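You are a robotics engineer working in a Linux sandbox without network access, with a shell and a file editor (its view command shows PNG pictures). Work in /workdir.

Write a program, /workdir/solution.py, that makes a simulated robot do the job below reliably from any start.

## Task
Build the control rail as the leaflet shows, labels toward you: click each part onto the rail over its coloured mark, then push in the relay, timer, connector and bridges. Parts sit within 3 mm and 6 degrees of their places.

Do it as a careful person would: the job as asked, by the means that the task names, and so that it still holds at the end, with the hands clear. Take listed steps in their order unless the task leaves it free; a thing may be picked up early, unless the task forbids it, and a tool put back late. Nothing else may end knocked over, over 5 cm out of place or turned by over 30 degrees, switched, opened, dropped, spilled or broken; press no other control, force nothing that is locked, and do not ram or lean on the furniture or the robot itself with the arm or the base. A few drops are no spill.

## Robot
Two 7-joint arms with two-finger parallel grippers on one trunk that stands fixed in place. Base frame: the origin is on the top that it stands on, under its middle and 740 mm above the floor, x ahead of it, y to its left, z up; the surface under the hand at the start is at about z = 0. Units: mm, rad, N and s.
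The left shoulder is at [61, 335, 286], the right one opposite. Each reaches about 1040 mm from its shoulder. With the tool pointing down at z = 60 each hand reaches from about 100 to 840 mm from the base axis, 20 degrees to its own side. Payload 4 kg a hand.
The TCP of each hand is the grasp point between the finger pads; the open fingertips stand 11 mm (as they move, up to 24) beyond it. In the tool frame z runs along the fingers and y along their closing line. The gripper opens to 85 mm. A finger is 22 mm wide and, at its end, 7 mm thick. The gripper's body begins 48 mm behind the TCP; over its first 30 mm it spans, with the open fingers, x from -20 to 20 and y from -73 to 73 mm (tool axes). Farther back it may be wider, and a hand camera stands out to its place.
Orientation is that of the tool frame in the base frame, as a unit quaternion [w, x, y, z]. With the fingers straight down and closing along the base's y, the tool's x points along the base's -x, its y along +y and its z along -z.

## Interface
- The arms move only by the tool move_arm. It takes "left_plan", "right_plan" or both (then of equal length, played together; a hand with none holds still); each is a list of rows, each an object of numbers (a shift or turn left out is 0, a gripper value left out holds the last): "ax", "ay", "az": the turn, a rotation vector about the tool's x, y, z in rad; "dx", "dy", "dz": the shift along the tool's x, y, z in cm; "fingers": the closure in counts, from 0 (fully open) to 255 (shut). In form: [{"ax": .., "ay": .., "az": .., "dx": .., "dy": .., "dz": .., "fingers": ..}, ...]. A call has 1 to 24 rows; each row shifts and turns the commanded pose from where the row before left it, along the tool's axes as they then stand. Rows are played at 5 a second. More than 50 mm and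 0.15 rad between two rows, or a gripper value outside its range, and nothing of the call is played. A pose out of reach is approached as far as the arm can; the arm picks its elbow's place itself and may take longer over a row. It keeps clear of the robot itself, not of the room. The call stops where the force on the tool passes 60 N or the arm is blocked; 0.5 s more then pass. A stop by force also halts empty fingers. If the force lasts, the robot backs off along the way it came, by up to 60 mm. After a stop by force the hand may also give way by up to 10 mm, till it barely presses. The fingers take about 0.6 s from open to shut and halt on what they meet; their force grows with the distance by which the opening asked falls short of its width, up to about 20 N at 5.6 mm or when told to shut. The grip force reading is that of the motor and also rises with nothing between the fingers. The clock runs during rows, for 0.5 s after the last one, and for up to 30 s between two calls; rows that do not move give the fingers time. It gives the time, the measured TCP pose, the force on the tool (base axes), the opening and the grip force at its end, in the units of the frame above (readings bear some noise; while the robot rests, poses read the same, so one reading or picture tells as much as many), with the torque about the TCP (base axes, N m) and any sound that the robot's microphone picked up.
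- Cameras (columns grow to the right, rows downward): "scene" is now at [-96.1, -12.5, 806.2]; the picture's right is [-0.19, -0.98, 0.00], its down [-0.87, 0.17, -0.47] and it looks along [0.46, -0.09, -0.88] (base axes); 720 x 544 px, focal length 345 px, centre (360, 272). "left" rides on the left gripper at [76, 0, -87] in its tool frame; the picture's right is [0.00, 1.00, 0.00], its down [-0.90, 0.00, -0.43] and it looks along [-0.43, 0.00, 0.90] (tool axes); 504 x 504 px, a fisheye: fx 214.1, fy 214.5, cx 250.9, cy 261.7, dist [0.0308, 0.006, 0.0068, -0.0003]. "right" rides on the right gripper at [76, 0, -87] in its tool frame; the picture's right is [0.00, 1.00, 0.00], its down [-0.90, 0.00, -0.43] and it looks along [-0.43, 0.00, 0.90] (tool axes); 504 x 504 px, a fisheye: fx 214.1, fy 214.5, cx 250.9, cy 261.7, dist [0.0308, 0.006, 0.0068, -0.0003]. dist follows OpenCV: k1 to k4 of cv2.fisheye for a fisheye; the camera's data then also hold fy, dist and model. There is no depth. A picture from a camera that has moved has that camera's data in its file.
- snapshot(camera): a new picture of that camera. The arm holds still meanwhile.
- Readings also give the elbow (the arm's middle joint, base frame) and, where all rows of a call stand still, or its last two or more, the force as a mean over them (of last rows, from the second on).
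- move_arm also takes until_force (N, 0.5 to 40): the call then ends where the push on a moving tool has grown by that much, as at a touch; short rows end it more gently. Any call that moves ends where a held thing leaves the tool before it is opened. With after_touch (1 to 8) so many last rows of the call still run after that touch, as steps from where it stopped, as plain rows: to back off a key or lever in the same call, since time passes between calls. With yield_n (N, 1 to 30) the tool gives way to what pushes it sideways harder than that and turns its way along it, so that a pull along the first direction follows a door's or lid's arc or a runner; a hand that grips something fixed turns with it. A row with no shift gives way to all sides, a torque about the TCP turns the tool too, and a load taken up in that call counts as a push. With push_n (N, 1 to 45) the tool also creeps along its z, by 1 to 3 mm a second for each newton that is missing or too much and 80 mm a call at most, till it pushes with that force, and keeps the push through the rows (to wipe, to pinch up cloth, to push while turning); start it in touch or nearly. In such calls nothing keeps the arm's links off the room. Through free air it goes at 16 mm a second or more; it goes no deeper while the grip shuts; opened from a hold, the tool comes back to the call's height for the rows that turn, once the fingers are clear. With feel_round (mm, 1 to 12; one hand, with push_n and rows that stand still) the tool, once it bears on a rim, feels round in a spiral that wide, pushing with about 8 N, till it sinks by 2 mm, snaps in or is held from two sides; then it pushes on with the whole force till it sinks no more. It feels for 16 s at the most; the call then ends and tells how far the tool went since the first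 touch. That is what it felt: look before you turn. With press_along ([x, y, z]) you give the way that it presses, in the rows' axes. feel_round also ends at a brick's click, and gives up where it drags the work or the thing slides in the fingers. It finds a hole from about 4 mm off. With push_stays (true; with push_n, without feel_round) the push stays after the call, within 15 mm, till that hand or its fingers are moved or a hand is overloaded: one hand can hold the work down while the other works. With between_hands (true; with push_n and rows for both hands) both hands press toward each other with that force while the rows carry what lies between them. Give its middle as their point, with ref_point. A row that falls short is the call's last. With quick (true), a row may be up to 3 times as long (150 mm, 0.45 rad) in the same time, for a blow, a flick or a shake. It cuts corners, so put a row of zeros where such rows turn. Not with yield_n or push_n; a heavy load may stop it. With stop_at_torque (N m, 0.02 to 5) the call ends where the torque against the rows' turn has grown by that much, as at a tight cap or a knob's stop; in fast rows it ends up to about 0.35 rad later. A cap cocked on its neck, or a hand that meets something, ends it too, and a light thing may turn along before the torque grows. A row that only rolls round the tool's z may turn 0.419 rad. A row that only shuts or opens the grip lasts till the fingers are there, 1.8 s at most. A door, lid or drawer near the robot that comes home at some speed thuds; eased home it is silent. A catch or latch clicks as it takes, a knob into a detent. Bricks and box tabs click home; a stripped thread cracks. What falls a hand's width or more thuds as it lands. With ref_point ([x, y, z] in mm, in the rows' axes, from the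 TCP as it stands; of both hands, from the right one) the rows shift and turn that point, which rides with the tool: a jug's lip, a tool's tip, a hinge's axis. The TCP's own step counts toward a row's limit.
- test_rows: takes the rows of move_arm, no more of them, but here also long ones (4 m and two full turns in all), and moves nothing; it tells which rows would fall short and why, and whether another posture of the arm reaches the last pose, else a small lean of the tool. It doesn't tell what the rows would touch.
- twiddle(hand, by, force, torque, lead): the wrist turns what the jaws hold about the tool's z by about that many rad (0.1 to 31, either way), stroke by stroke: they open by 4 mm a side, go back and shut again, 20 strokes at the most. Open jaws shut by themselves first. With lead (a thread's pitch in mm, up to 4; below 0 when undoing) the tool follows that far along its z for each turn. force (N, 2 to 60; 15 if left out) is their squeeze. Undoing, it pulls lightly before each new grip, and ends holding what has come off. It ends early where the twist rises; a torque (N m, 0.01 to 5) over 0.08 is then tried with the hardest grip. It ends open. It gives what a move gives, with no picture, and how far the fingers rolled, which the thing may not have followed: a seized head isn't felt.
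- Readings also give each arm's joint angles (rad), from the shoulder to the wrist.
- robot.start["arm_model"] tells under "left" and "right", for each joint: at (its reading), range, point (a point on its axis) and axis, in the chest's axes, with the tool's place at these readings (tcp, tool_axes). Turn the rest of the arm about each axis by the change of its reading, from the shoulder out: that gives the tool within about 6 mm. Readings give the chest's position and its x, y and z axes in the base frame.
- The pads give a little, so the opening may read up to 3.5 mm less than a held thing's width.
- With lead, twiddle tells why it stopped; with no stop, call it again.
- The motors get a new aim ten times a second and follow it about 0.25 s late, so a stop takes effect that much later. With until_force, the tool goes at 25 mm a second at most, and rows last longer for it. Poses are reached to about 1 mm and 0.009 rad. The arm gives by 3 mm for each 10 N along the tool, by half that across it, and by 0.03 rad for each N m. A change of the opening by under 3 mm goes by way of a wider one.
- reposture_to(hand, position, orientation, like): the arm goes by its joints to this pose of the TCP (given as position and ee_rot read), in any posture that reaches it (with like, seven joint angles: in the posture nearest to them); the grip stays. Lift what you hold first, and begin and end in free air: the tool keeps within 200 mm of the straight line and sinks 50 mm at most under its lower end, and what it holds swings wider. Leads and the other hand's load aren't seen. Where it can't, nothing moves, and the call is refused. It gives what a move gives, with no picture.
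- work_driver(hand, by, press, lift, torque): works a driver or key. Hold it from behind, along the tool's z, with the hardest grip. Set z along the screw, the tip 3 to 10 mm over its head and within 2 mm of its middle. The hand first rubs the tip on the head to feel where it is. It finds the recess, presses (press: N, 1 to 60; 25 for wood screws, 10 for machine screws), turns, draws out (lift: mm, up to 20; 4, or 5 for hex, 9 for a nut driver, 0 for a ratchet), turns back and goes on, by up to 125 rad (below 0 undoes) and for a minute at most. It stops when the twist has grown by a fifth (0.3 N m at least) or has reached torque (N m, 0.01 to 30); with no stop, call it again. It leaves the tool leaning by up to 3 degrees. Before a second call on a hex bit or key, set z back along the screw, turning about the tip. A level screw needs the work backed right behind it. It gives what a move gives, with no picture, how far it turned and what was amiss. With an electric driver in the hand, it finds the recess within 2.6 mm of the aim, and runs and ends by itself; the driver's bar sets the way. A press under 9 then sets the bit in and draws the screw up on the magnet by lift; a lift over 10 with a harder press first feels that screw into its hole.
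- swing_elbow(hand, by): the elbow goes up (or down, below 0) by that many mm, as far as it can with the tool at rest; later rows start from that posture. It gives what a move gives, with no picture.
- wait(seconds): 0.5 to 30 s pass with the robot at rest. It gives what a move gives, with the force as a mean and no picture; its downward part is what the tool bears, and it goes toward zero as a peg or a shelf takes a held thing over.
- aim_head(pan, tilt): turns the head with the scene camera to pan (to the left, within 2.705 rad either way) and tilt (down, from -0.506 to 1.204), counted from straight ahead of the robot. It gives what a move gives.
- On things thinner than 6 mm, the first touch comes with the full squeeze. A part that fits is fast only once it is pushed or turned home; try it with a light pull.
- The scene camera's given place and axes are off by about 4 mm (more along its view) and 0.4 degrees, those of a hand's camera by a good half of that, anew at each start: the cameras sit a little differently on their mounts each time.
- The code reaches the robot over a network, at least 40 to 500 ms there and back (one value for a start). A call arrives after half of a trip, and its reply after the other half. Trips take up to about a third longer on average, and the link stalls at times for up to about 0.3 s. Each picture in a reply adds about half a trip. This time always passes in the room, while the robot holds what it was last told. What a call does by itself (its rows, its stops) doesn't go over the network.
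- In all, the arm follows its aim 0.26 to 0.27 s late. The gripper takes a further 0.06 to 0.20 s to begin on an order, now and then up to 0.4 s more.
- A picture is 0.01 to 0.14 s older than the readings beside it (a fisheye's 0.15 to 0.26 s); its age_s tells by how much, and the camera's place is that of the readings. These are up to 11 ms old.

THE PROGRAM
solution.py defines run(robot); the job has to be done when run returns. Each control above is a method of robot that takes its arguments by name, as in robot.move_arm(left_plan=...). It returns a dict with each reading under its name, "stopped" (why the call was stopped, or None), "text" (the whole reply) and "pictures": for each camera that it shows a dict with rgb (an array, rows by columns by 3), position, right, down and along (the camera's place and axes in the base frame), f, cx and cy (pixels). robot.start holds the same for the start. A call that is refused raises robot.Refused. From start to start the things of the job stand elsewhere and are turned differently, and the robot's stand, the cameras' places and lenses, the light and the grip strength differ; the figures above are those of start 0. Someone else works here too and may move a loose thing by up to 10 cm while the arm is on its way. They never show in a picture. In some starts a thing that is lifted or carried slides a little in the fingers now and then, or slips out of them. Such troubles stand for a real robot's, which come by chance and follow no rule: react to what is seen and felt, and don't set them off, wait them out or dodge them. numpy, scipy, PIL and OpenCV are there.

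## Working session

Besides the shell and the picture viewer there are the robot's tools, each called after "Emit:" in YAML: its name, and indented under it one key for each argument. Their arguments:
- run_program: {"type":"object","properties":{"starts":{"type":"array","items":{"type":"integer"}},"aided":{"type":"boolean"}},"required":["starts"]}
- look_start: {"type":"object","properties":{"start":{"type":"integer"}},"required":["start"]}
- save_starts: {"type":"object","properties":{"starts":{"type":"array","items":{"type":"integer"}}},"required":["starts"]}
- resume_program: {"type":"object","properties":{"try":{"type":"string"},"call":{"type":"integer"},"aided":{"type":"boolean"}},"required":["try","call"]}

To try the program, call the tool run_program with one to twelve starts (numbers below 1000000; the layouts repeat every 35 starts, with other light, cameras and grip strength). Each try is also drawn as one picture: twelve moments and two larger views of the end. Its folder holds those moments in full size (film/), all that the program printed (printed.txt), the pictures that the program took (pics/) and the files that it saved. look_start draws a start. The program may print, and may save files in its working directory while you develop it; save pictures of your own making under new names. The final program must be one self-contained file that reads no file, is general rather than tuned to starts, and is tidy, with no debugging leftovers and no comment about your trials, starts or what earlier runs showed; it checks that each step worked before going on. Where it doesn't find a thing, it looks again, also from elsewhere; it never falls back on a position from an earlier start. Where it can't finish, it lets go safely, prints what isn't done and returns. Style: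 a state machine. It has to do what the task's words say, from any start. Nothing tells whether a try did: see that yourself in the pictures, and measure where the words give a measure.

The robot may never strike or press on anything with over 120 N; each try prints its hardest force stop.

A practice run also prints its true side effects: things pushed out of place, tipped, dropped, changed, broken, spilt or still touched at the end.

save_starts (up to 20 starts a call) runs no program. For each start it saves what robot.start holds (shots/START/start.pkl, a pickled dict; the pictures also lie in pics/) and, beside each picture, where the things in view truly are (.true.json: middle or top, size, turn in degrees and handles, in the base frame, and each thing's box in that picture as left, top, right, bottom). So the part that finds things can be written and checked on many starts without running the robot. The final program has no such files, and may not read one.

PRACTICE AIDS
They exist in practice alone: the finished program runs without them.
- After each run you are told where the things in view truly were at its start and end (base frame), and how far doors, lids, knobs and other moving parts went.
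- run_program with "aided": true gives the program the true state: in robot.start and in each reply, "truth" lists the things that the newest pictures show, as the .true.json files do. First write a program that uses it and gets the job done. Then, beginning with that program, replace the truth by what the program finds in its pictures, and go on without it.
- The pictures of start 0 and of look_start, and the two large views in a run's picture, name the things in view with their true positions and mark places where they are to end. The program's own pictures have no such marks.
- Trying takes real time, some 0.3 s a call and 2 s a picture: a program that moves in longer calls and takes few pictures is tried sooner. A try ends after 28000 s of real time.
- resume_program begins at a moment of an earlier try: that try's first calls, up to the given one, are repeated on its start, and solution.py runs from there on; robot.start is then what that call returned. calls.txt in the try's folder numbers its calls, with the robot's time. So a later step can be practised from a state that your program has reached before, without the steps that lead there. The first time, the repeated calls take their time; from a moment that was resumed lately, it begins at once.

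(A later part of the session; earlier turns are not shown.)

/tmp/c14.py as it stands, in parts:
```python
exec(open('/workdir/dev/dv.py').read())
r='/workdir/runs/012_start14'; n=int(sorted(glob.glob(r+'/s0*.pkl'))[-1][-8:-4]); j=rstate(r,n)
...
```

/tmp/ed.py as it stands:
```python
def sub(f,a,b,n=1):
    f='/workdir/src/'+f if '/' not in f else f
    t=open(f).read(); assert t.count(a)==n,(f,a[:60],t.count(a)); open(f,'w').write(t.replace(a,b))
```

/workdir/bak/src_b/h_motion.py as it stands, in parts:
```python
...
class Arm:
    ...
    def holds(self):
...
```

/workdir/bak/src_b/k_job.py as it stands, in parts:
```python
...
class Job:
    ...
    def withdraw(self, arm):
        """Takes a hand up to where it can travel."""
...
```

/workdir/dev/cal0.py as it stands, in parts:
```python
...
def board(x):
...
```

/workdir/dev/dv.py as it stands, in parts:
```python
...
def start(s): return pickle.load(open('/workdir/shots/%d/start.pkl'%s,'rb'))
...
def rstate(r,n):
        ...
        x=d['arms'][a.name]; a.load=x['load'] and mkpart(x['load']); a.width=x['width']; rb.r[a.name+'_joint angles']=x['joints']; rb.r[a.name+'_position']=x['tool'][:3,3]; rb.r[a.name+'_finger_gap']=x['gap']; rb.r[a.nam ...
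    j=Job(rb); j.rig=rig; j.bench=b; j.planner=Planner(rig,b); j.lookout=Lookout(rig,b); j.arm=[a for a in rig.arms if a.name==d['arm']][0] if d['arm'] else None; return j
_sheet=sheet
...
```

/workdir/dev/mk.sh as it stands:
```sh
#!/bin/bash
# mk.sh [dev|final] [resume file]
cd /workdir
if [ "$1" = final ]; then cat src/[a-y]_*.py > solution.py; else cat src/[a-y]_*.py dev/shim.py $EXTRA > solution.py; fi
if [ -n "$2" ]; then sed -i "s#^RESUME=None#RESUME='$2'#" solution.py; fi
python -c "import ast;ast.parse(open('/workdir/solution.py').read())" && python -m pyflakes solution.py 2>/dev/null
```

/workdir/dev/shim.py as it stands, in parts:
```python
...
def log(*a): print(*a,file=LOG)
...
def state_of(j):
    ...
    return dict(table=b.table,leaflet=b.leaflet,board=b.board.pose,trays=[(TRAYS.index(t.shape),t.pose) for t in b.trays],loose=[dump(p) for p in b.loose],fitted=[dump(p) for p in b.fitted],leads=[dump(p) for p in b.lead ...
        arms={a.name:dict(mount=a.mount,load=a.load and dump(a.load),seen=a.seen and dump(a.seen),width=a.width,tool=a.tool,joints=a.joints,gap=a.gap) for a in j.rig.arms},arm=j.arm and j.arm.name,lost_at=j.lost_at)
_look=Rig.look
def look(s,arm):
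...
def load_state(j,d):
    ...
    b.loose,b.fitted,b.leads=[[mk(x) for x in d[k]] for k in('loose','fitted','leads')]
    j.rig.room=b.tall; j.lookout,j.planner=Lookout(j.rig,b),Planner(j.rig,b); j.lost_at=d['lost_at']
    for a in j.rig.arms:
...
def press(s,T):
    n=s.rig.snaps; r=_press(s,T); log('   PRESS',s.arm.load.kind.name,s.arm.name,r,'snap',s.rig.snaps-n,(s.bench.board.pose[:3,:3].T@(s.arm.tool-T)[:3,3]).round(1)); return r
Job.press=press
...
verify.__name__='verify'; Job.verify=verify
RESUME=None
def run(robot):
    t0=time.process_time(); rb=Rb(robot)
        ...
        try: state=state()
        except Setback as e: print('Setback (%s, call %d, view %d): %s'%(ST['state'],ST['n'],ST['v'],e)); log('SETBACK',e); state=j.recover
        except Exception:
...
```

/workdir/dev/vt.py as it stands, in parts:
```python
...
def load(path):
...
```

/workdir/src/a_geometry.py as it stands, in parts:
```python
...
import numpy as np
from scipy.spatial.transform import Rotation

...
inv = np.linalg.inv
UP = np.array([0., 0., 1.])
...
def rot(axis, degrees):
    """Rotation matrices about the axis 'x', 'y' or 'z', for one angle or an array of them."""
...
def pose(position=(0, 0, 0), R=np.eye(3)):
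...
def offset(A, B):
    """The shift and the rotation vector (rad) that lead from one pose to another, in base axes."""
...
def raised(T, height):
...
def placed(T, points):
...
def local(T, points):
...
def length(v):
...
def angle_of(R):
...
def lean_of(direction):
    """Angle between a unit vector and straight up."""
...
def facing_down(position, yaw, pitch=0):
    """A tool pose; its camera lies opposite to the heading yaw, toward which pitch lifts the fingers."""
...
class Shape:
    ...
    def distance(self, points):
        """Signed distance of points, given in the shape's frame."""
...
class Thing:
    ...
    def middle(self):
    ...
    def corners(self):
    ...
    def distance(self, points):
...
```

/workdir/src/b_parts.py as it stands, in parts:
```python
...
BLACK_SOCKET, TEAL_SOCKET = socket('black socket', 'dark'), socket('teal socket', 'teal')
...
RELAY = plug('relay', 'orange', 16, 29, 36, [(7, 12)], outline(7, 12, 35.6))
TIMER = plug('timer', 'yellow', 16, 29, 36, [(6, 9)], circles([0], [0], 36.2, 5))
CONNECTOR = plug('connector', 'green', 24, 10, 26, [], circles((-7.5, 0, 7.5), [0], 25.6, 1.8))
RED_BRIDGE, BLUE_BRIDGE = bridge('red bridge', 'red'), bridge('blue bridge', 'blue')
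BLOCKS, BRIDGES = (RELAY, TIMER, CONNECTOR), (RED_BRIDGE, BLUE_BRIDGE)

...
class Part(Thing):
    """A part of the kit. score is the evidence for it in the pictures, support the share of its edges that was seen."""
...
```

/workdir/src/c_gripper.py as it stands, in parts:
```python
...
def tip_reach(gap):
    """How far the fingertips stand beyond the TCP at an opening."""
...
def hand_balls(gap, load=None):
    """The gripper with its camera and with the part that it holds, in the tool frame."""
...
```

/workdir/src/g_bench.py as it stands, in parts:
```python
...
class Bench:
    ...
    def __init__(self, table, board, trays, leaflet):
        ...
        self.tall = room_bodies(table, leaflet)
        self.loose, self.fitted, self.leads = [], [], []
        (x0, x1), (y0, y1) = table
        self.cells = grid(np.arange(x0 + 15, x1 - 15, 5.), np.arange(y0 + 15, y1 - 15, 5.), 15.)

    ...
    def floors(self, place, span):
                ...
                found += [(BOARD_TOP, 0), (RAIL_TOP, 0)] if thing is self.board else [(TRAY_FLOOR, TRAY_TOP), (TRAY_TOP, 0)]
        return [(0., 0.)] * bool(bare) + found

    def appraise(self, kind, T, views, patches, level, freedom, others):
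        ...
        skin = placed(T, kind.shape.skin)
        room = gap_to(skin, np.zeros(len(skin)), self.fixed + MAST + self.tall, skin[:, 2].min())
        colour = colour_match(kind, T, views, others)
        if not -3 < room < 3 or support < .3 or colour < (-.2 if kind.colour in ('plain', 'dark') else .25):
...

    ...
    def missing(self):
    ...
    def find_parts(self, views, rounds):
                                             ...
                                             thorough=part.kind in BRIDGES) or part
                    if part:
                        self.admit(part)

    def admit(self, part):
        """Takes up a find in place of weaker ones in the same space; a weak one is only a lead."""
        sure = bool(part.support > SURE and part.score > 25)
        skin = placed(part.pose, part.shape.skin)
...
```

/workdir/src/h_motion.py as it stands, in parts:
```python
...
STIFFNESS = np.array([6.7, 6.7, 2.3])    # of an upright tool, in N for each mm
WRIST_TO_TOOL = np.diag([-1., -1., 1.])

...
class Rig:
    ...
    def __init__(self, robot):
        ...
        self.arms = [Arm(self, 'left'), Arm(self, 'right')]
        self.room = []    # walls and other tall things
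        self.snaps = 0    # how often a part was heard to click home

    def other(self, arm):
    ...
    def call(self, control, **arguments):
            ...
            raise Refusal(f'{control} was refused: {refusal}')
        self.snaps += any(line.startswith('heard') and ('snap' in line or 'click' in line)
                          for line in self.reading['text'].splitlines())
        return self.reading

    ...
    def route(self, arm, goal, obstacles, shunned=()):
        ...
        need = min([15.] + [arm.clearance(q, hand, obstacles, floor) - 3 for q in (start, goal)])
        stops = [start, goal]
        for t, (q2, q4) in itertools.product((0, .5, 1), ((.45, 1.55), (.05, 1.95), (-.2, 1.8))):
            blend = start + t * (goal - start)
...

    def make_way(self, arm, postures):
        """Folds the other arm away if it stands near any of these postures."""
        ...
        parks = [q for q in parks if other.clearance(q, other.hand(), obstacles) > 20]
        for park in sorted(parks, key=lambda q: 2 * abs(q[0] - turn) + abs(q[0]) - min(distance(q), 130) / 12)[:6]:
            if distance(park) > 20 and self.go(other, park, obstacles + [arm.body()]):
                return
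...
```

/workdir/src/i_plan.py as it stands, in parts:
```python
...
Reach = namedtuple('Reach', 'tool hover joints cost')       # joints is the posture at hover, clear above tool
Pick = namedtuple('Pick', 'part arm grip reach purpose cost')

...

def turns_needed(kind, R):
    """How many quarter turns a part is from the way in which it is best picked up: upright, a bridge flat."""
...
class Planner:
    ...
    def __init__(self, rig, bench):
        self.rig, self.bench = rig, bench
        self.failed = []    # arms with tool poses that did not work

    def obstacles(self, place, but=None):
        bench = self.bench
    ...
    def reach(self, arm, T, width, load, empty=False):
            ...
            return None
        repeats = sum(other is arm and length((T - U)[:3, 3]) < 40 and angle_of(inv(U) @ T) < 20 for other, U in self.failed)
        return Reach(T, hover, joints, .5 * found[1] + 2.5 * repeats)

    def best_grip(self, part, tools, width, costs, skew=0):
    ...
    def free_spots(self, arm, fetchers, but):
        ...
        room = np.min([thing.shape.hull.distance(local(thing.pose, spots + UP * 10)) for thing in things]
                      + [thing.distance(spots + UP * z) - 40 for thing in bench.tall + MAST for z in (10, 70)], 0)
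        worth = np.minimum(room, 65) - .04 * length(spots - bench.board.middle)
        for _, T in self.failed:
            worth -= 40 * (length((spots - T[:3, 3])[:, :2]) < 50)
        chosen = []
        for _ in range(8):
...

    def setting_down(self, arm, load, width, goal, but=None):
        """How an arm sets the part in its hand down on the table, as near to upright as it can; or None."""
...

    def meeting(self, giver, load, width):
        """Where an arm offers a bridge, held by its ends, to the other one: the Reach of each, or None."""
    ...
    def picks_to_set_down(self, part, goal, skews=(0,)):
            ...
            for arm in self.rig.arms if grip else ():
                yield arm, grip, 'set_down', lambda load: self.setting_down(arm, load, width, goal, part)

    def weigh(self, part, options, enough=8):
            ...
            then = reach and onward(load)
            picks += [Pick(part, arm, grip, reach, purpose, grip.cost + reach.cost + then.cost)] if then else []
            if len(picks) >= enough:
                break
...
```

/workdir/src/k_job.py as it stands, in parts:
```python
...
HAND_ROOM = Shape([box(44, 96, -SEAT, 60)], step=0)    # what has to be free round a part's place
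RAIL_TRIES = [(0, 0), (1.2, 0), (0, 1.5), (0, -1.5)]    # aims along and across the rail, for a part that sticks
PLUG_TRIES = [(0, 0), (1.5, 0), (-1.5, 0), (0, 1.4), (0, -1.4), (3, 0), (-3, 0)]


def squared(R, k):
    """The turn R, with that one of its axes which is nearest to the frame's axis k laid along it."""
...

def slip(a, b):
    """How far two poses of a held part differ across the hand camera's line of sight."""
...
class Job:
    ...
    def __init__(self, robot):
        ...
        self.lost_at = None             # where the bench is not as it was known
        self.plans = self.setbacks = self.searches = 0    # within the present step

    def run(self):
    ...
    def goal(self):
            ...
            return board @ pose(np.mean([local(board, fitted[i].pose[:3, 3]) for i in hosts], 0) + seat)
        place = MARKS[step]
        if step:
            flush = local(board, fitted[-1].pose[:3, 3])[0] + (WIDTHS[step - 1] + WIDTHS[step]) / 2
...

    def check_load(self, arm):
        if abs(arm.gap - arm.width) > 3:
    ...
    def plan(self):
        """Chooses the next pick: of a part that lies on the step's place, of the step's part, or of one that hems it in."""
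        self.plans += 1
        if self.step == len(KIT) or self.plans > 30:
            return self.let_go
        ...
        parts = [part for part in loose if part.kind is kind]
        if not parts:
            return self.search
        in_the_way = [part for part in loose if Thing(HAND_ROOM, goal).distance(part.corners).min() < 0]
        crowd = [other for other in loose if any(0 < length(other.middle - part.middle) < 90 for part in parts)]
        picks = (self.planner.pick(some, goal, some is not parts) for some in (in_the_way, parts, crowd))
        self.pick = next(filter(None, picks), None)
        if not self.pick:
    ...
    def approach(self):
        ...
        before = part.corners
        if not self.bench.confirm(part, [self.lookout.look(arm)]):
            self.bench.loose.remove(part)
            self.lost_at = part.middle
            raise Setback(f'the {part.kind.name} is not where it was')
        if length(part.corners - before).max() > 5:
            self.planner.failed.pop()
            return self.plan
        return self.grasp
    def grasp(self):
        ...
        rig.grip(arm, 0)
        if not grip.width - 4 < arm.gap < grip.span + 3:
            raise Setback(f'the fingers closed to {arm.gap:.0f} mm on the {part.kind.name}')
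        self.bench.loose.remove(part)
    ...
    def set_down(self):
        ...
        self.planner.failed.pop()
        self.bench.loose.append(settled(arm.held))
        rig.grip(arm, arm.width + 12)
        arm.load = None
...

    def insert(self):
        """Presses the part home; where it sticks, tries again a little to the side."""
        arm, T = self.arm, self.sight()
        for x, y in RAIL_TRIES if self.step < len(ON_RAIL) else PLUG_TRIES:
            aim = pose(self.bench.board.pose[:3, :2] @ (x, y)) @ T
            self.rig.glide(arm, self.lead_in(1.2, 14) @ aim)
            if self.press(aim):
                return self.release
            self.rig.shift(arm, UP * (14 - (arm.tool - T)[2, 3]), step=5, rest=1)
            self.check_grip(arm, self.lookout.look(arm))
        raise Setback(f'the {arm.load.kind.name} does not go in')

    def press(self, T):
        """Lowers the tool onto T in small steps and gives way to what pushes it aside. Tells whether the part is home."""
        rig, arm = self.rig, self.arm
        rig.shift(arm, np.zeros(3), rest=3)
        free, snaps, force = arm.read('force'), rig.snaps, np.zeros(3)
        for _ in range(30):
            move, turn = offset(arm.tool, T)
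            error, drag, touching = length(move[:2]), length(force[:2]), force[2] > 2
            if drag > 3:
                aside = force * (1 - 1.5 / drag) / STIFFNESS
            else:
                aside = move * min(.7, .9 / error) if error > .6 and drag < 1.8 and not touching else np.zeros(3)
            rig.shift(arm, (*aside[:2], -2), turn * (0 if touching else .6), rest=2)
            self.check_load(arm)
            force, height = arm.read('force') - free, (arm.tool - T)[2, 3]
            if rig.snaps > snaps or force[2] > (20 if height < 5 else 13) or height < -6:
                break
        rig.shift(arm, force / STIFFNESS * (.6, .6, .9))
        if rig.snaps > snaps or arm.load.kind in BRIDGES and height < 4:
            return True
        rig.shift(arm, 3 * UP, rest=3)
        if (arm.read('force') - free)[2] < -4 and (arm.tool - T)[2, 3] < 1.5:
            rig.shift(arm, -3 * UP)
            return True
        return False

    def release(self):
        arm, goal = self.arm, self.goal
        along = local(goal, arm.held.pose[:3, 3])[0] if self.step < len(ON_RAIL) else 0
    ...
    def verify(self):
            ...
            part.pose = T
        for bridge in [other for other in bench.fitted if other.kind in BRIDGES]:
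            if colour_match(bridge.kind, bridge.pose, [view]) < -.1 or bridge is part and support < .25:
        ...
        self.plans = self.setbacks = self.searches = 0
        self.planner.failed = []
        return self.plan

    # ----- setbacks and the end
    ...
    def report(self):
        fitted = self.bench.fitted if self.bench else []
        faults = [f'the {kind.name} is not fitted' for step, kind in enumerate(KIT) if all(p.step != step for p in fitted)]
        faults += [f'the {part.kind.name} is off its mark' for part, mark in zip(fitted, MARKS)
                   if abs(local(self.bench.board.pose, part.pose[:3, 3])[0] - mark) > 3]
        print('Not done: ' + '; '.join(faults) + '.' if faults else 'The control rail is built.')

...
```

```bash
cd /workdir; cat > /tmp/e1.py <<'E'
exec(open('/tmp/ed.py').read())
sub('a_geometry.py','from scipy.spatial.transform import Rotation','from scipy.sparse.csgraph import dijkstra\nfrom scipy.spatial.transform import Rotation')
sub('b_parts.py',"BLOCKS, BRIDGES = (RELAY, TIMER, CONNECTOR), (RED_BRIDGE, BLUE_BRIDGE)","SOCKETS, BLOCKS, BRIDGES = (BLACK_SOCKET, TEAL_SOCKET), (RELAY, TIMER, CONNECTOR), (RED_BRIDGE, BLUE_BRIDGE)")
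# ---- motion
sub('h_motion.py',"""        self.room = []    # walls and other tall things
        self.snaps = 0    # how often a part was heard to click home
""","""        self.room = []                # walls and other tall things
        self.snaps = self.pops = 0    # how often a latch was heard to take, and to let go
""")
sub('h_motion.py',"""        self.snaps += any(line.startswith('heard') and ('snap' in line or 'click' in line)
                          for line in self.reading['text'].splitlines())
""","""        heard = ' '.join(line for line in self.reading['text'].splitlines() if line.startswith('heard'))
        self.snaps += heard.count('snap') + heard.count('click')
        self.pops += heard.count('pop')
""")
t=open('/workdir/src/h_motion.py').read(); a=t.index("        stops = [start, goal]\n"); b=t.index("    def make_way")
t=t[:a]+"""        stops = [q - (0, lift, 0, lift / 3, 0, -lift, 0) for q in (start, goal) for lift in (.12, .3)]
        for q, (q2, q4) in itertools.product(np.linspace(start, goal, 5), FOLDS):
            stops.append(np.array([q[0], q2, 0, q4, 0, np.pi - q2 - q4, q[6]]))
        random = np.random.default_rng(len(shunned))
        stops += [start + random.random() * (goal - start) + random.normal(0, .35, 7) - (0, .2, 0, 0, 0, 0, 0)
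                  for _ in range(16)]
        stops = np.array([start, goal, *np.clip(stops, arm.limits[:, 0] + .1, arm.limits[:, 1] - .1)])

        def clear(postures):
            return arm.clearance(postures, hand, obstacles, floor, need) >= need

        duration, passable = abs(stops[:, None] - stops).max(2) + .5, set()
        for q in shunned:
            duration[0, abs(stops - q).max(1) < .2] = np.inf
        while True:
            before, way = dijkstra(duration, indices=0, return_predecessors=True)[1], [1]
            if before[1] < 0:
                return None
            while way[0]:
                way.insert(0, before[way[0]])
            for a, b in set(zip(way, way[1:])) - passable:
                path = sweep(stops[a], stops[b])
                if not clear(stops[b]):
                    duration[:, b] = np.inf
                elif not (clear(path[::4]) and clear(path)):
                    duration[a, b] = duration[b, a] = np.inf
                else:
                    passable.add((a, b))
                    continue
                break
            else:
                return list(stops[way])

"""+t[b:]
open('/workdir/src/h_motion.py','w').write(t)
sub('h_motion.py',"WRIST_TO_TOOL = np","FOLDS = [(.45, 1.55), (.05, 1.95), (-.2, 1.8), (-.45, 1.9)]    # of shoulder and elbow, to pass things by\nWRIST_TO_TOOL = np")
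sub('h_motion.py',"""        for park in sorted(parks, key=lambda q: 2 * abs(q[0] - turn) + abs(q[0]) - min(distance(q), 130) / 12)[:6]:
""","""        parks.sort(key=lambda q: 2 * abs(q[0] - turn) + abs(q[0]) + 5 * (q[0] > 1.3) - min(distance(q), 130) / 12)
        for park in parks[:8]:
""")
# ---- planner
sub('i_plan.py',"Pick = namedtuple('Pick', 'part arm grip reach purpose cost')","Pick = namedtuple('Pick', 'part arm grip reach purpose more cost')    # more is the number of picks still to follow")
sub('i_plan.py',"""        self.failed = []    # arms with tool poses that did not work
""","""        self.failed = []    # arms with tool poses that did not work
        self.used = []      # spots on which a part was set down
""")
sub('i_plan.py',"""        repeats = sum(other is arm and length((T - U)[:3, 3]) < 40 and angle_of(inv(U) @ T) < 20 for other, U in self.failed)
        return Reach(T, hover, joints, .5 * found[1] + 2.5 * repeats)
""","""        repeats = sum(length((T - U)[:3, 3]) < 40 and angle_of(inv(U) @ T) < 20
                      for other, U in self.failed if other is arm)
        room = gap_to(placed(T, laden.centres), laden.radii, [self.rig.other(arm).column], 90.)
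        return Reach(T, hover, joints, .5 * found[1] + 2.5 * repeats + (90 - room) / 12)
""")
sub('i_plan.py',"""                      + [thing.distance(spots + UP * z) - 40 for thing in bench.tall + MAST for z in (10, 70)], 0)
""","""                      + [thing.distance(spots + UP * z) - 60 for thing in bench.tall + MAST for z in (10, 70)]
                      + [other.column.distance(spots) - 90 for other in self.rig.arms], 0)
""")
sub('i_plan.py',"""        for _, T in self.failed:
            worth -= 40 * (length((spots - T[:3, 3])[:, :2]) < 50)
""","""        for place in self.used + [T[:3, 3] for _, T in self.failed]:
            worth -= 25 * (length((spots - place)[:, :2]) < 50)
""")
t=open('/workdir/src/i_plan.py').read(); a=t.index("    def setting_down"); b=t.index("    def meeting")
t=t[:a]+'''    def set_downs(self, arm, load, width, goal, but=None):
        """Ways to set the part in an arm's hand down on the table: the most upright first, the best one at each spot."""
        kind, hands = load.kind, [hand_balls(width + 12), hand_balls(width, load)]
        spots = self.free_spots(arm, self.fetchers(kind, goal), but)
        for R in sorted(FACES, key=lambda R: (turns_needed(kind, R), abs(R[2]) @ kind.shape.size)):
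            T = resting(kind, R) @ inv(load.pose)
            lift = max(0., 1 - clearances(T[None], hand_balls(width), [])[0])
            for rank, spot in enumerate(spots) if lean_of(-T[:3, 2]) < STEEPEST + 3 and lift < 3 else ():
                obstacles, found = self.obstacles(spot, but), []
                for yaw in range(0, 360, 45):
                    U = pose(spot + UP * lift, rot('z', yaw)) @ T
                    path = np.array([raised(U, h) for h in (6, 30, 60)])
                    if all(clearances(path, hand, obstacles).min() > 5.5 for hand in hands):
                        found += filter(None, [self.reach(arm, U, width, load)])
                for reach in sorted(found, key=lambda reach: reach.cost)[:2]:
                    yield reach._replace(cost=reach.cost + .2 * rank + TURN_COST * turns_needed(kind, R))

    def leads_on(self, part, goal):
        """Whether a part, were it to lie so, could be picked up in a way that takes it nearer to its place."""
        turns = turns_needed(part.kind, part.pose[:3, :3])
        options = self.picks_to_set_down if turns else self.picks_to_hand_over if part.kind in BRIDGES else self.picks_to_mount
        self.bench.loose.append(part)
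        picks = self.weigh(part, options(part, goal), 3)
        self.bench.loose.remove(part)
        return any(pick.more <= turns and pick.reach.cost < 2.5 for pick in picks)

    def setting_down(self, arm, load, width, goal):
        """How an arm sets the part in its hand down so that it is best picked up again; or None."""
        ways = sorted(itertools.islice(self.set_downs(arm, load, width, goal), 12), key=lambda reach: reach.cost)
        good = (way for way in ways if self.leads_on(settled(Part(load.kind, way.tool @ load.pose)), goal))
        return next(itertools.chain(good, ways), None)

    def pressing(self, part):
        """An arm, and how it brings its shut fingers onto the top of a fitted part; or None."""
        obstacles, top = self.obstacles(part.middle), part.kind.holds[0][1, 2] + tip_reach(0)
        for x, y, yaw in itertools.product((0, 3, -3, 6, -6, 8, -8), (0, 8), (0, 180)):
            T = part.pose @ facing_down((x, y, top), yaw)
            if clearances(raised(T, 3)[None], hand_balls(0), obstacles)[0] > 2:
                ways = [(arm, self.reach(arm, T, 0, None)) for arm in self.rig.arms]
                if any(reach for _, reach in ways):
                    return min([way for way in ways if way[1]], key=lambda way: way[1].cost)
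        return None

'''+t[b:]
open('/workdir/src/i_plan.py','w').write(t)
sub('i_plan.py',"lambda load: self.setting_down(arm, load, width, goal, part)","lambda load: next(self.set_downs(arm, load, width, goal, part), None)")
sub('i_plan.py',"""            picks += [Pick(part, arm, grip, reach, purpose, grip.cost + reach.cost + then.cost)] if then else []
""","""            if then:
                more = 1 + turns_needed(part.kind, (then.tool @ load.pose)[:3, :3]) if purpose == 'set_down' else 0
                picks.append(Pick(part, arm, grip, reach, purpose, more, grip.cost + reach.cost + then.cost))
""")
# move squared/settled to the planner's section
t=open('/workdir/src/k_job.py').read(); a=t.index("def squared"); b=t.index("def slip"); blk=t[a:b]; open('/workdir/src/k_job.py','w').write(t[:a]+t[b:])
sub('i_plan.py',"def turns_needed",blk+"def turns_needed")
E
python /tmp/e1.py; grep -n "def facing_down" -A8 src/a_geometry.py; grep -n "def raised\|def spaced\|def offset" -A4 src/a_geometry.py
```

```text
85:def facing_down(position, yaw, pitch=0):
86-    """A tool pose; its camera lies opposite to the heading yaw, toward which pitch lifts the fingers."""
87-    return pose(position, rot('z', yaw) @ rot('y', 180 - pitch))
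88-
89-
90-def grid(xs, ys, z=0.):
91-    X, Y = np.meshgrid(xs, ys, indexing='ij')
92-    return np.stack([X, Y, np.full(X.shape, float(z))], -1)
93-
47:def offset(A, B):
48-    """The shift and the rotation vector (rad) that lead from one pose to another, in base axes."""
49-    return B[:3, 3] - A[:3, 3], Rotation.from_matrix(B[:3, :3] @ A[:3, :3].T).as_rotvec()
50-
51-
52:def raised(T, height):
53-    return pose(UP * height) @ T
54-
55-
56-def placed(T, points):
--
95:def spaced(a, b, step):
96-    """Evenly spaced points between a and b, the ends left out."""
97-    a, b = np.asarray(a, float), np.asarray(b, float)
98-    n = max(1, round(float(np.linalg.norm(b - a)) / step))
99-    return a + np.multiply.outer((np.arange(n) + .5) / n, b - a)
```

```bash
cd /workdir; cat > /tmp/e2.py <<'E'
exec(open('/tmp/ed.py').read())
sub('i_plan.py',"""        good = (way for way in ways if self.leads_on(settled(Part(load.kind, way.tool @ load.pose)), goal))
""","""        good = (way for way in ways if way.cost < ways[0].cost + TURN_COST / 2
                and self.leads_on(settled(Part(load.kind, way.tool @ load.pose)), goal))
""")
# ---- bench
sub('g_bench.py',"""        self.loose, self.fitted, self.leads = [], [], []
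""","""        self.loose, self.fitted = [], []
        self.leads, self.refuted = [], []    # finds that are not sure, and finds that a closer look did not bear out
""")
sub('g_bench.py',"""        return [(0., 0.)] * bool(bare) + found
""","""        if abs(local(self.board.pose, place)[1]) < 20 and (BOARD_TOP, 0) in found:
            tops = {round(part.corners[:, 2].max()) for part in self.fitted if length((part.middle - place)[:2]) < 25}
            found += [(height, 0) for height in tops | {SEAT}]
        return [(0., 0.)] * bool(bare) + found
""")
sub('g_bench.py',"""        room = gap_to(skin, np.zeros(len(skin)), self.fixed + MAST + self.tall, skin[:, 2].min())
""","""        room = gap_to(skin, np.zeros(len(skin)), self.fixed + self.tall, skin[:, 2].min())
        room = gap_to(skin, np.full(len(skin), -8.), MAST, room)
""")
sub('g_bench.py',"""    def admit(self, part):
        \"\"\"Takes up a find in place of weaker ones in the same space; a weak one is only a lead.\"\"\"
""","""    def doubts(self, part):
        \"\"\"How often the same find was not borne out.\"\"\"
        return sum(other.kind is part.kind and length(other.middle - part.middle) < 6 for other in self.refuted)

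    def admit(self, part):
        \"\"\"Takes up a find in place of weaker ones in the same space; a weak one is only a lead.\"\"\"
""")
sub('g_bench.py',"""                    if part:
                        self.admit(part)
""","""                    if part and self.doubts(part) < (3 if part.support > SURE + .08 else 1):
                        self.admit(part)
""")
# ---- job
sub('k_job.py',"RAIL_TRIES = [(0, 0), (1.2, 0), (0, 1.5), (0, -1.5)]    # aims","RAIL_TRIES = [(0, 0), (-1.2, 0), (1.2, 0), (0, 1.5), (0, -1.5)]    # aims")
t=open('/workdir/src/k_job.py').read(); a=t.index("        place = MARKS[step]\n"); b=t.index("    def check_load")
t=t[:a]+'''        return board @ pose((MARKS[step], 0, SEAT))

    @property
    def unlatched(self):
        """Whether fewer latches hold, going by the sounds, than parts with a latch are fitted."""
        return self.rig.snaps - self.rig.pops < sum(part.kind not in BRIDGES for part in self.bench.fitted)

'''+t[b:]
a=t.index("    def insert(self)"); b=t.index("        for bridge in [other for")
t=t[:a]+'''    def insert(self):
        """Presses the part home; where it sticks, tries again a little to the side."""
        arm, T = self.arm, self.sight()
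        for x, y in RAIL_TRIES if self.step < len(ON_RAIL) else PLUG_TRIES:
            snug = SNUG * (arm.load.kind in SOCKETS)
            aim = pose(self.bench.board.pose[:3, :2] @ (x - snug, y)) @ T
            self.rig.glide(arm, self.lead_in(1.2 + snug, 14) @ aim)
            if self.press(aim):
                return self.release
            self.rig.shift(arm, UP * (14 - (arm.tool - T)[2, 3]), step=5, rest=1)
            self.check_grip(arm, self.lookout.look(arm))
        raise Setback(f'the {arm.load.kind.name} does not go in')

    def press(self, T):
        """Lowers the tool onto T in small steps, giving way to what pushes it aside. Tells whether the part is home."""
        rig, arm = self.rig, self.arm
        rig.shift(arm, np.zeros(3), rest=3)
        free, snaps, force = arm.read('force'), rig.snaps, np.zeros(3)
        for _ in range(30):
            move, turn = offset(arm.tool, T)
            error, drag, touching = length(move[:2]), length(force[:2]), force[2] > 2 or rig.snaps > snaps
            if drag > 3:
                aside = force * (1 - 1.5 / drag) / STIFFNESS
            else:
                aside = move * min(.7, .9 / error) if error > .6 and drag < 1.8 and not touching else np.zeros(3)
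            rig.shift(arm, (*aside[:2], -2), turn * (0 if touching else .6), rest=2)
            self.check_load(arm)
            force, height = arm.read('force') - free, (arm.tool - T)[2, 3]
            if height < -6 or force[2] > (13 if height > 7 else 7 if rig.snaps > snaps and height < 1.5 else 20):
                break
        rig.shift(arm, force / STIFFNESS * (.6, .6, .9))
        return rig.snaps > snaps or arm.load.kind in BRIDGES and height < 4

    def release(self):
        arm, part = self.arm, Part(self.arm.load.kind, self.goal)
        self.rig.grip(arm, arm.width + 6)
        part.step, arm.load = self.step, None
        self.bench.fitted.append(part)
        self.rig.withdraw(arm)
        self.rig.grip(arm, 85)
        return self.verify

    def verify(self):
        """Measures where a socket sits, and makes sure that the bridges, which do not click, are in their holes."""
        bench, part = self.bench, self.bench.fitted[-1]
        view = self.lookout.look(self.arm)
        self.check_board(view)
        along = np.array([[*bench.board.pose[:3, 0], 0, 0, 0]])
        T, support = fit(part.shape, part.pose, [view], bench.fitted[:-1], along, (3, 2))
        if support > .35 and part.kind in SOCKETS:
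            part.pose = T
'''+t[b:]
open('/workdir/src/k_job.py','w').write(t)
sub('k_job.py',"PLUG_TRIES = [","SNUG = .5    # a socket, which its latch does not centre, is aimed so much toward its neighbour\nPLUG_TRIES = [")
sub('k_job.py',"""        self.planner.failed = []
        return self.plan
""","""        self.planner.failed, self.planner.used, bench.refuted = [], [], []
        return self.plan

    def reseat(self):
        \"\"\"Presses on the fitted parts, the last one first, until every latch that let go has taken again.\"\"\"
        rig, along = self.rig, self.bench.board.pose[:3, 0]
        self.reseats += 1
        for part in self.bench.fitted[::-1]:
            arm, reach = self.unlatched and self.planner.pressing(part) or (None, None)
            if arm:
                rig.grip(arm, 0)
                rig.travel(arm, reach.hover, reach.joints)
                rig.creep(arm, raised(reach.tool, 8), 26, until_force=6)
                rig.shift(arm, -20 * UP, step=1.2, until_force=15)
                for way in (1, -2, 1) * (self.reseats > 1):
                    rig.shift(arm, along * way)
                rig.withdraw(arm)
                rig.grip(arm, 85)
        return self.plan
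""")
sub('k_job.py',"""        self.plans = self.setbacks = self.searches = 0    # within the present step
""","""        self.found = []                 # the parts that the last search turned up
        self.reseats = 0
        self.plans = self.setbacks = self.searches = 0    # within the present step
""")
sub('k_job.py',"""        self.plans += 1
        if self.step""","""        if self.unlatched and self.reseats < 4:
            return self.reseat
        self.plans += 1
        if self.step""")
sub('k_job.py',"""        if not parts:
            return self.search
""","""        if not parts or kind in self.bench.missing() and not self.searches:
            return self.search
        found = [part for part in parts if part in self.found]
""")
sub('k_job.py',"""        picks = (self.planner.pick(some, goal, some is not parts) for some in (in_the_way, parts, crowd))
""","""        choices = [(found, False), (in_the_way, True), (parts, False), (crowd, True)]
        picks = (self.planner.pick(some, goal, aside) for some, aside in choices)
""")
sub('k_job.py',"""        if not self.bench.confirm(part, [self.lookout.look(arm)]):
            self.bench.loose.remove(part)
            self.lost_at = part.middle
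            raise Setback(f'the {part.kind.name} is not where it was')
""","""        if not self.bench.confirm(part, [self.lookout.look(arm)]):
            self.bench.refuted.append(part)
            if self.bench.doubts(part) != 3:
                self.bench.loose.remove(part)
                self.lost_at = part.middle
                raise Setback(f'the {part.kind.name} is not where it was')
""")
sub('k_job.py',"""        if not grip.width - 4 < arm.gap < grip.span + 3:
""","""        least = max(grip.width - 7, 2) if self.pick.purpose == 'set_down' else grip.width - 4
        if not least < arm.gap < grip.span + 3:
""")
sub('k_job.py',"""        self.bench.loose.append(settled(arm.held))
""","""        self.planner.used.append(reach.tool[:3, 3])
        self.bench.loose.append(settled(arm.held))
""")
sub('k_job.py',"""        print('Not done: '""","""        faults += ['a latch has let go'] * bool(fitted and self.unlatched)
        print('Not done: '""")
sub('k_job.py',"""        faults = [f'the {kind.name} is not fitted' for step, kind in enumerate(KIT) if all(p.step != step for p in fitted)]
""","""        left = Counter(kind.name for kind in KIT) - Counter(part.kind.name for part in fitted)
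        faults = ['not fitted: ' + ', '.join(left.elements())] * bool(left)
""")
E
python /tmp/e2.py; grep -n "def search" -A24 src/k_job.py
```

```text
111:    def search(self):
112-        """Looks for the step's part: where it was lost, where something like it was seen, then everywhere."""
113-        bench, kind = self.bench, KIT[self.step]
114-        leads = [lead for lead in bench.leads if lead.kind is kind]
115-        if self.lost_at is not None:
116-            views, self.lost_at = self.lookout.scan(self.lost_at, 170, 170., 3), None
117-        elif leads:
118-            lead = max(leads, key=lambda part: part.score)
119-            bench.leads.remove(lead)
120-            views = self.lookout.scan(lead.middle, 45, 125., 3)
121-        elif self.searches < 3:
122-            self.searches += 1
123-            views = self.lookout.scan(bench.board.middle, 750, 215. - 25 * self.searches, shift=27. * self.searches)
124-        else:
125-            print(f'The {kind.name} was not found.')
126-            return self.let_go
127-        bench.review(views)
128-        bench.find_parts(views, [(bench.spots, KINDS, False), (bench.spots, [kind], True), (bench.pockets, [kind], False),
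129-                                 (bench.faint_spots, [kind], False), (bench.tops, [kind], False)])
130-        return self.plan
131-
132-    # ----- fetching a part
133-
134-    def plan(self):
135-        """Chooses the next pick: of a part that lies on the step's place, of the step's part, or of one that hems it in."""
```

```bash
cd /workdir; cat > /tmp/e3.py <<'E'
exec(open('/tmp/ed.py').read())
sub('g_bench.py',"(3 if part.support > SURE + .08 else 1)","(3 if part.support > SURE + .08 else 2)")
sub('k_job.py',"""        found = [part for part in parts if part in self.found]
""","")
sub('k_job.py',"""        choices = [(found, False), (in_the_way, True), (parts, False), (crowd, True)]
""","""        urgent = [part for part in parts if part in in_the_way] or [part for part in parts if part in self.found]
        choices = [([part for part in in_the_way if part not in parts], True), (urgent, False), (parts, False), (crowd, True)]
""")
t=open('/workdir/src/k_job.py').read(); a=t.index("    def search(self)"); b=t.index("    # ----- fetching a part")
t=t[:a]+'''    def search(self):
        """Looks for the step's part: where it was lost, where something like it was seen, then everywhere."""
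        bench, kind = self.bench, KIT[self.step]
        leads = [lead for lead in bench.leads if lead.kind is kind]
        if self.lost_at is not None:
            views, self.lost_at = self.lookout.scan(self.lost_at, 170, 170., 3), None
        elif leads:
            lead = max(leads, key=lambda part: part.score)
            bench.leads.remove(lead)
            views = self.lookout.scan(lead.middle, 45, 125., 3)
        elif self.searches < 3:
            self.searches += 1
            views = self.lookout.scan(bench.board.middle, 750, 215. - 25 * self.searches, shift=27. * self.searches)
        else:
            print(f'The {kind.name} was not found.')
            return self.let_go
        bench.review(views)
        known = list(bench.loose)
        bench.find_parts(views, [(bench.spots, KINDS, False), (bench.spots, [kind], True), (bench.pockets, [kind], False),
                                 (bench.faint_spots, [kind], False), (bench.tops, [kind], False), (bench.tops, [kind], True)])
        self.found = [part for part in bench.loose if part not in known]
        return self.plan

'''+t[b:]
open('/workdir/src/k_job.py','w').write(t)
sub('/workdir/dev/shim.py',"RESUME=None\n","""INJECT=0
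RNG=[None]
_creep=Rig.creep
def creep(s,arm,T,stride,**k):
    if INJECT and ST['state']=='carry' and arm.load:
        if RNG[0] is None: RNG[0]=np.random.default_rng(int(abs(s.robot.start['left_position'][0]*1000+s.robot.start['right_position'][1]*77)))
        g=RNG[0]
        if g.random()<INJECT:
            d=np.r_[g.normal(0,35,2),0] if g.random()<.6 else (T-arm.tool)[:3,3]*g.random()
            s.shift(arm,d); s.grip(arm,arm.width+14); s.grip(arm,0); log('   INJECTED',arm.load.kind.name,d.round()); ST['job'].check_load(arm)
    return _creep(s,arm,T,stride,**k)
Rig.creep=creep
RESUME=None
""")
sub('/workdir/dev/shim.py',"'snap',s.rig.snaps-n,","'snap',s.rig.snaps-n,'pops',s.rig.pops,")
sub('/workdir/dev/shim.py',"lost_at=j.lost_at)","lost_at=j.lost_at,snaps=j.rig.snaps-j.rig.pops)")
sub('/workdir/dev/shim.py',"j.lost_at=d['lost_at']","j.lost_at=d['lost_at']; j.rig.snaps=d.get('snaps',sum(p.kind not in BRIDGES for p in b.fitted))")
sub('/workdir/dev/shim.py',"print('Setback (%s, call %d, view %d): %s'%(ST['state'],ST['n'],ST['v'],e))","ST['sb']=ST.get('sb',0)+1; ST['sb']<9 and print('%s %d: %s'%(ST['state'],ST['n'],str(e)[:48]))")
sub('/workdir/dev/dv.py',"j=Job(rb); j.rig=rig;","rig.snaps=99; j=Job(rb); j.rig=rig;")
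E
python /tmp/e3.py; dev/mk.sh dev; python /tmp/c14.py; timeout 500 python /tmp/p1.py
```

```text
left [ 0.04  0.15  0.04  1.75 -0.01  1.24  0.85] [420.4 329.6 290.8] 85.0
right [ 2.3   0.16 -0.11  1.74  0.02  1.24  0.  ] [-205.8  -86.1  290.4] 85.0
[[ -66.    738.  ]
 [-601.99  646.01]] [503.73  18.01   0.  ] [309.6   28.89  25.5 ]
right carry [ 0.02  0.55 -0.    1.83  0.    0.77  2.64] [ 497.4  -320.37  109.88]
free route [array([ 2.3 ,  0.16, -0.11,  1.74,  0.02,  1.24,  0.  ]), array([ 2.3 , -0.45,  0.  ,  1.9 ,  0.  ,  1.69,  0.  ]), array([ 0.02,  0.55, -0.  ,  1.83,  0.  ,  0.77,  2.64])]
with other [array([ 2.3 ,  0.16, -0.11,  1.74,  0.02,  1.24,  0.  ]), array([ 2.3 , -0.45,  0.  ,  1.9 ,  0.  ,  1.69,  0.  ]), array([ 0.02,  0.55, -0.  ,  1.83,  0.  ,  0.77,  2.64])]
[40.0, 40.0, 40.0, 40.0, 36.8, 40.0, 40.0, 40.0] 40.0
[40.0, 40.0, 40.0, 40.0, 40.0, 40.0, 40.0, 40.0] 14.999999977594769
```

```bash
cd /workdir; (timeout 280 python -u /tmp/p1.py 0 2 > /tmp/o1.txt 2>&1 &  timeout 280 python -u /tmp/p1.py 10 26 > /tmp/o2.txt 2>&1; wait); cut -c1-170 /tmp/o1.txt /tmp/o2.txt; ls data
```

```text
0 green terminal [167. 227.  23.] up 0 right carry tip [-8.  0. 33.] w 36 51 lean 0 cost 1.9 4.3 7.1 2.3s
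0 total 37s ['end s', 'relay', 'red b', 'blue ']
2 grey terminal  [ 39. 212.  23.] up 0 right carry tip [-8.  0. 33.] w 36 51 lean 0 cost 1.9 5.0 7.5 4.1s
2 relay          [65. 46. 18.] up 0 right set_down tip [11.1  0.  13.2] w 29 36 lean 30 cost 7.3 0.1 7.5 7.9s
2 connector      [ -11. -260.   13.] up 0 left set_down tip [-0.  -5.2  5.3] w 24 39 lean 15 cost 4.2 5.7 10.0 2.8s
2 red bridge     [293. 308.  16.] up 30 left set_down tip [-0.  -1.5 28. ] w 23 38 lean 60 cost 6.6 0.4 7.0 3.6s
2 total 66s ['break', 'grey ', 'green', 'end s', 'relay', 'conne', 'red b', 'red b']
10 breaker        [ 150. -260.   31.] up 0 left set_down tip [ 0.   3.3 20.3] w 18 33 lean 15 cost 4.0 5.0 9.1 2.9s
10 blue terminal  [209. 357.  23.] up 0 right set_down tip [0. 0. 4.] w 12 27 lean 0 cost 3.8 3.2 7.0 4.6s
10 red bridge     [310. 252.  16.] up 28 right set_down tip [ 0.   5.9 17.3] w 23 38 lean 6 cost 7.0 0.1 7.2 3.0s
10 blue bridge    [ 99. 222.   4.] up 90 right set_down tip [-3.   0.3 13.5] w 27 42 lean 15 cost 4.9 4.5 9.5 2.9s
10 total 47s ['break', 'black', 'blue ', 'green', 'timer', 'red b', 'blue ']
26 breaker        [ 133. -254.   31.] up 0 left carry tip [ 5. -0. 43.] w 36 51 lean 0 cost 1.6 6.9 9.0 4.0s
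26 green terminal [167. 250.  23.] up 0 right carry tip [-8.  0. 33.] w 36 51 lean 0 cost 1.9 4.6 7.4 3.5s
26 total 32s ['grey ']
0
10
13
19
2
21
22
23
26
27
3
30
31
5
8
```

```bash
cd /workdir; python - <<'E'
exec(open('/tmp/ed.py').read())
sub('i_plan.py',"[self.rig.other(arm).column], 90.)","[self.rig.other(arm).column], 70.)")
sub('i_plan.py',"(90 - room) / 12","(70 - room) / 20")
E
cat > /tmp/t6.py <<'E'
exec(open('/workdir/dev/dv.py').read())
for r,n in (('012_start12',163),('012_start16',None)):
    fs=sorted(glob.glob(f'/workdir/runs/{r}/s0*.pkl')); 
    n=n or [int(f[-8:-4]) for f in fs if pickle.load(open(f,'rb'))['next']=='plan'][5]
    j=rstate('/workdir/runs/'+r,n); b=j.bench; pl=j.planner
    for i in range(5):
        t0=time.time(); j.plan(); p=j.pick; print(r,p.part.middle.round(),'up %.0f'%lean_of(p.part.pose[:3,2]),p.arm.name,p.purpose,p.more,'%.1f'%p.cost,'%.1fs'%(time.time()-t0))
        if p.purpose!='set_down': break
        b.loose.remove(p.part); load=Part(p.part.kind,inv(p.grip.tool)); re=pl.setting_down(p.arm,load,p.grip.width,j.goal); pl.used.append(re.tool[:3,3]); b.loose.append(settled(Part(load.kind,re.tool@load.pose)))
# pressing
r='/workdir/runs/012_start1'; fs=sorted(glob.glob(r+'/s0*.pkl'))
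for f in (fs[-1],fs[len(fs)*2//3]):
    j=rstate(r,int(f[-8:-4])); t0=time.time()
    for p in j.bench.fitted:
        x=j.planner.pressing(p); print(p.kind.name[:5],x and (x[0].name[0],local(p.pose,x[1].tool[:3,3])[:2].round().astype(int).tolist()),end='; ')
    print('%.1f'%(time.time()-t0))
E
python /tmp/t6.py
```

```text
012_start12 [ 116. -231.   28.] up 0 left set_down 1.0 6.3 3.3s
012_start12 [596. 204.  28.] up 0 left carry 0 1.8 0.3s
012_start16 [155. 251.  20.] up 90 right set_down 2.0 14.1 6.8s
012_start16 [ 515. -394.   20.] up 90 right set_down 1.0 6.0 2.1s
012_start16 [ 575. -394.   28.] up 0 right carry 0 2.0 0.3s
power ('r', [0, 8]); break ('r', [0, 8]); black None; teal  None; grey  None; grey  None; grey  None; grey  None; blue  None; blue  None; green ('l', [6, 0]); green ('l', [0, 0]); end s None; relay ('r', [0, 0]); timer ('r', [-3, 0]); conne ('r', [0, 0]); red b ('r', [0, 0]); red b ('r', [0, 0]); blue  ('r', [0, 0]); 3.2
power ('l', [0, 0]); break ('l', [0, 8]); black ('l', [3, 0]); teal  ('l', [-6, 0]); grey  ('l', [0, 0]); grey  ('l', [0, 0]); grey  ('l', [0, 0]); grey  ('l', [0, 0]); blue  ('l', [0, 0]); blue  ('l', [0, 0]); green ('l', [0, 0]); green ('l', [0, 0]); end s None; 0.9
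```

```bash
cd /workdir; sed -i 's/(0, 3, -3, 6, -6, 8, -8), (0, 8)/(0, 3, -3, 6, -6, 10), (0, 8)/' src/i_plan.py; dev/mk.sh dev
```

```text
(no output)
```

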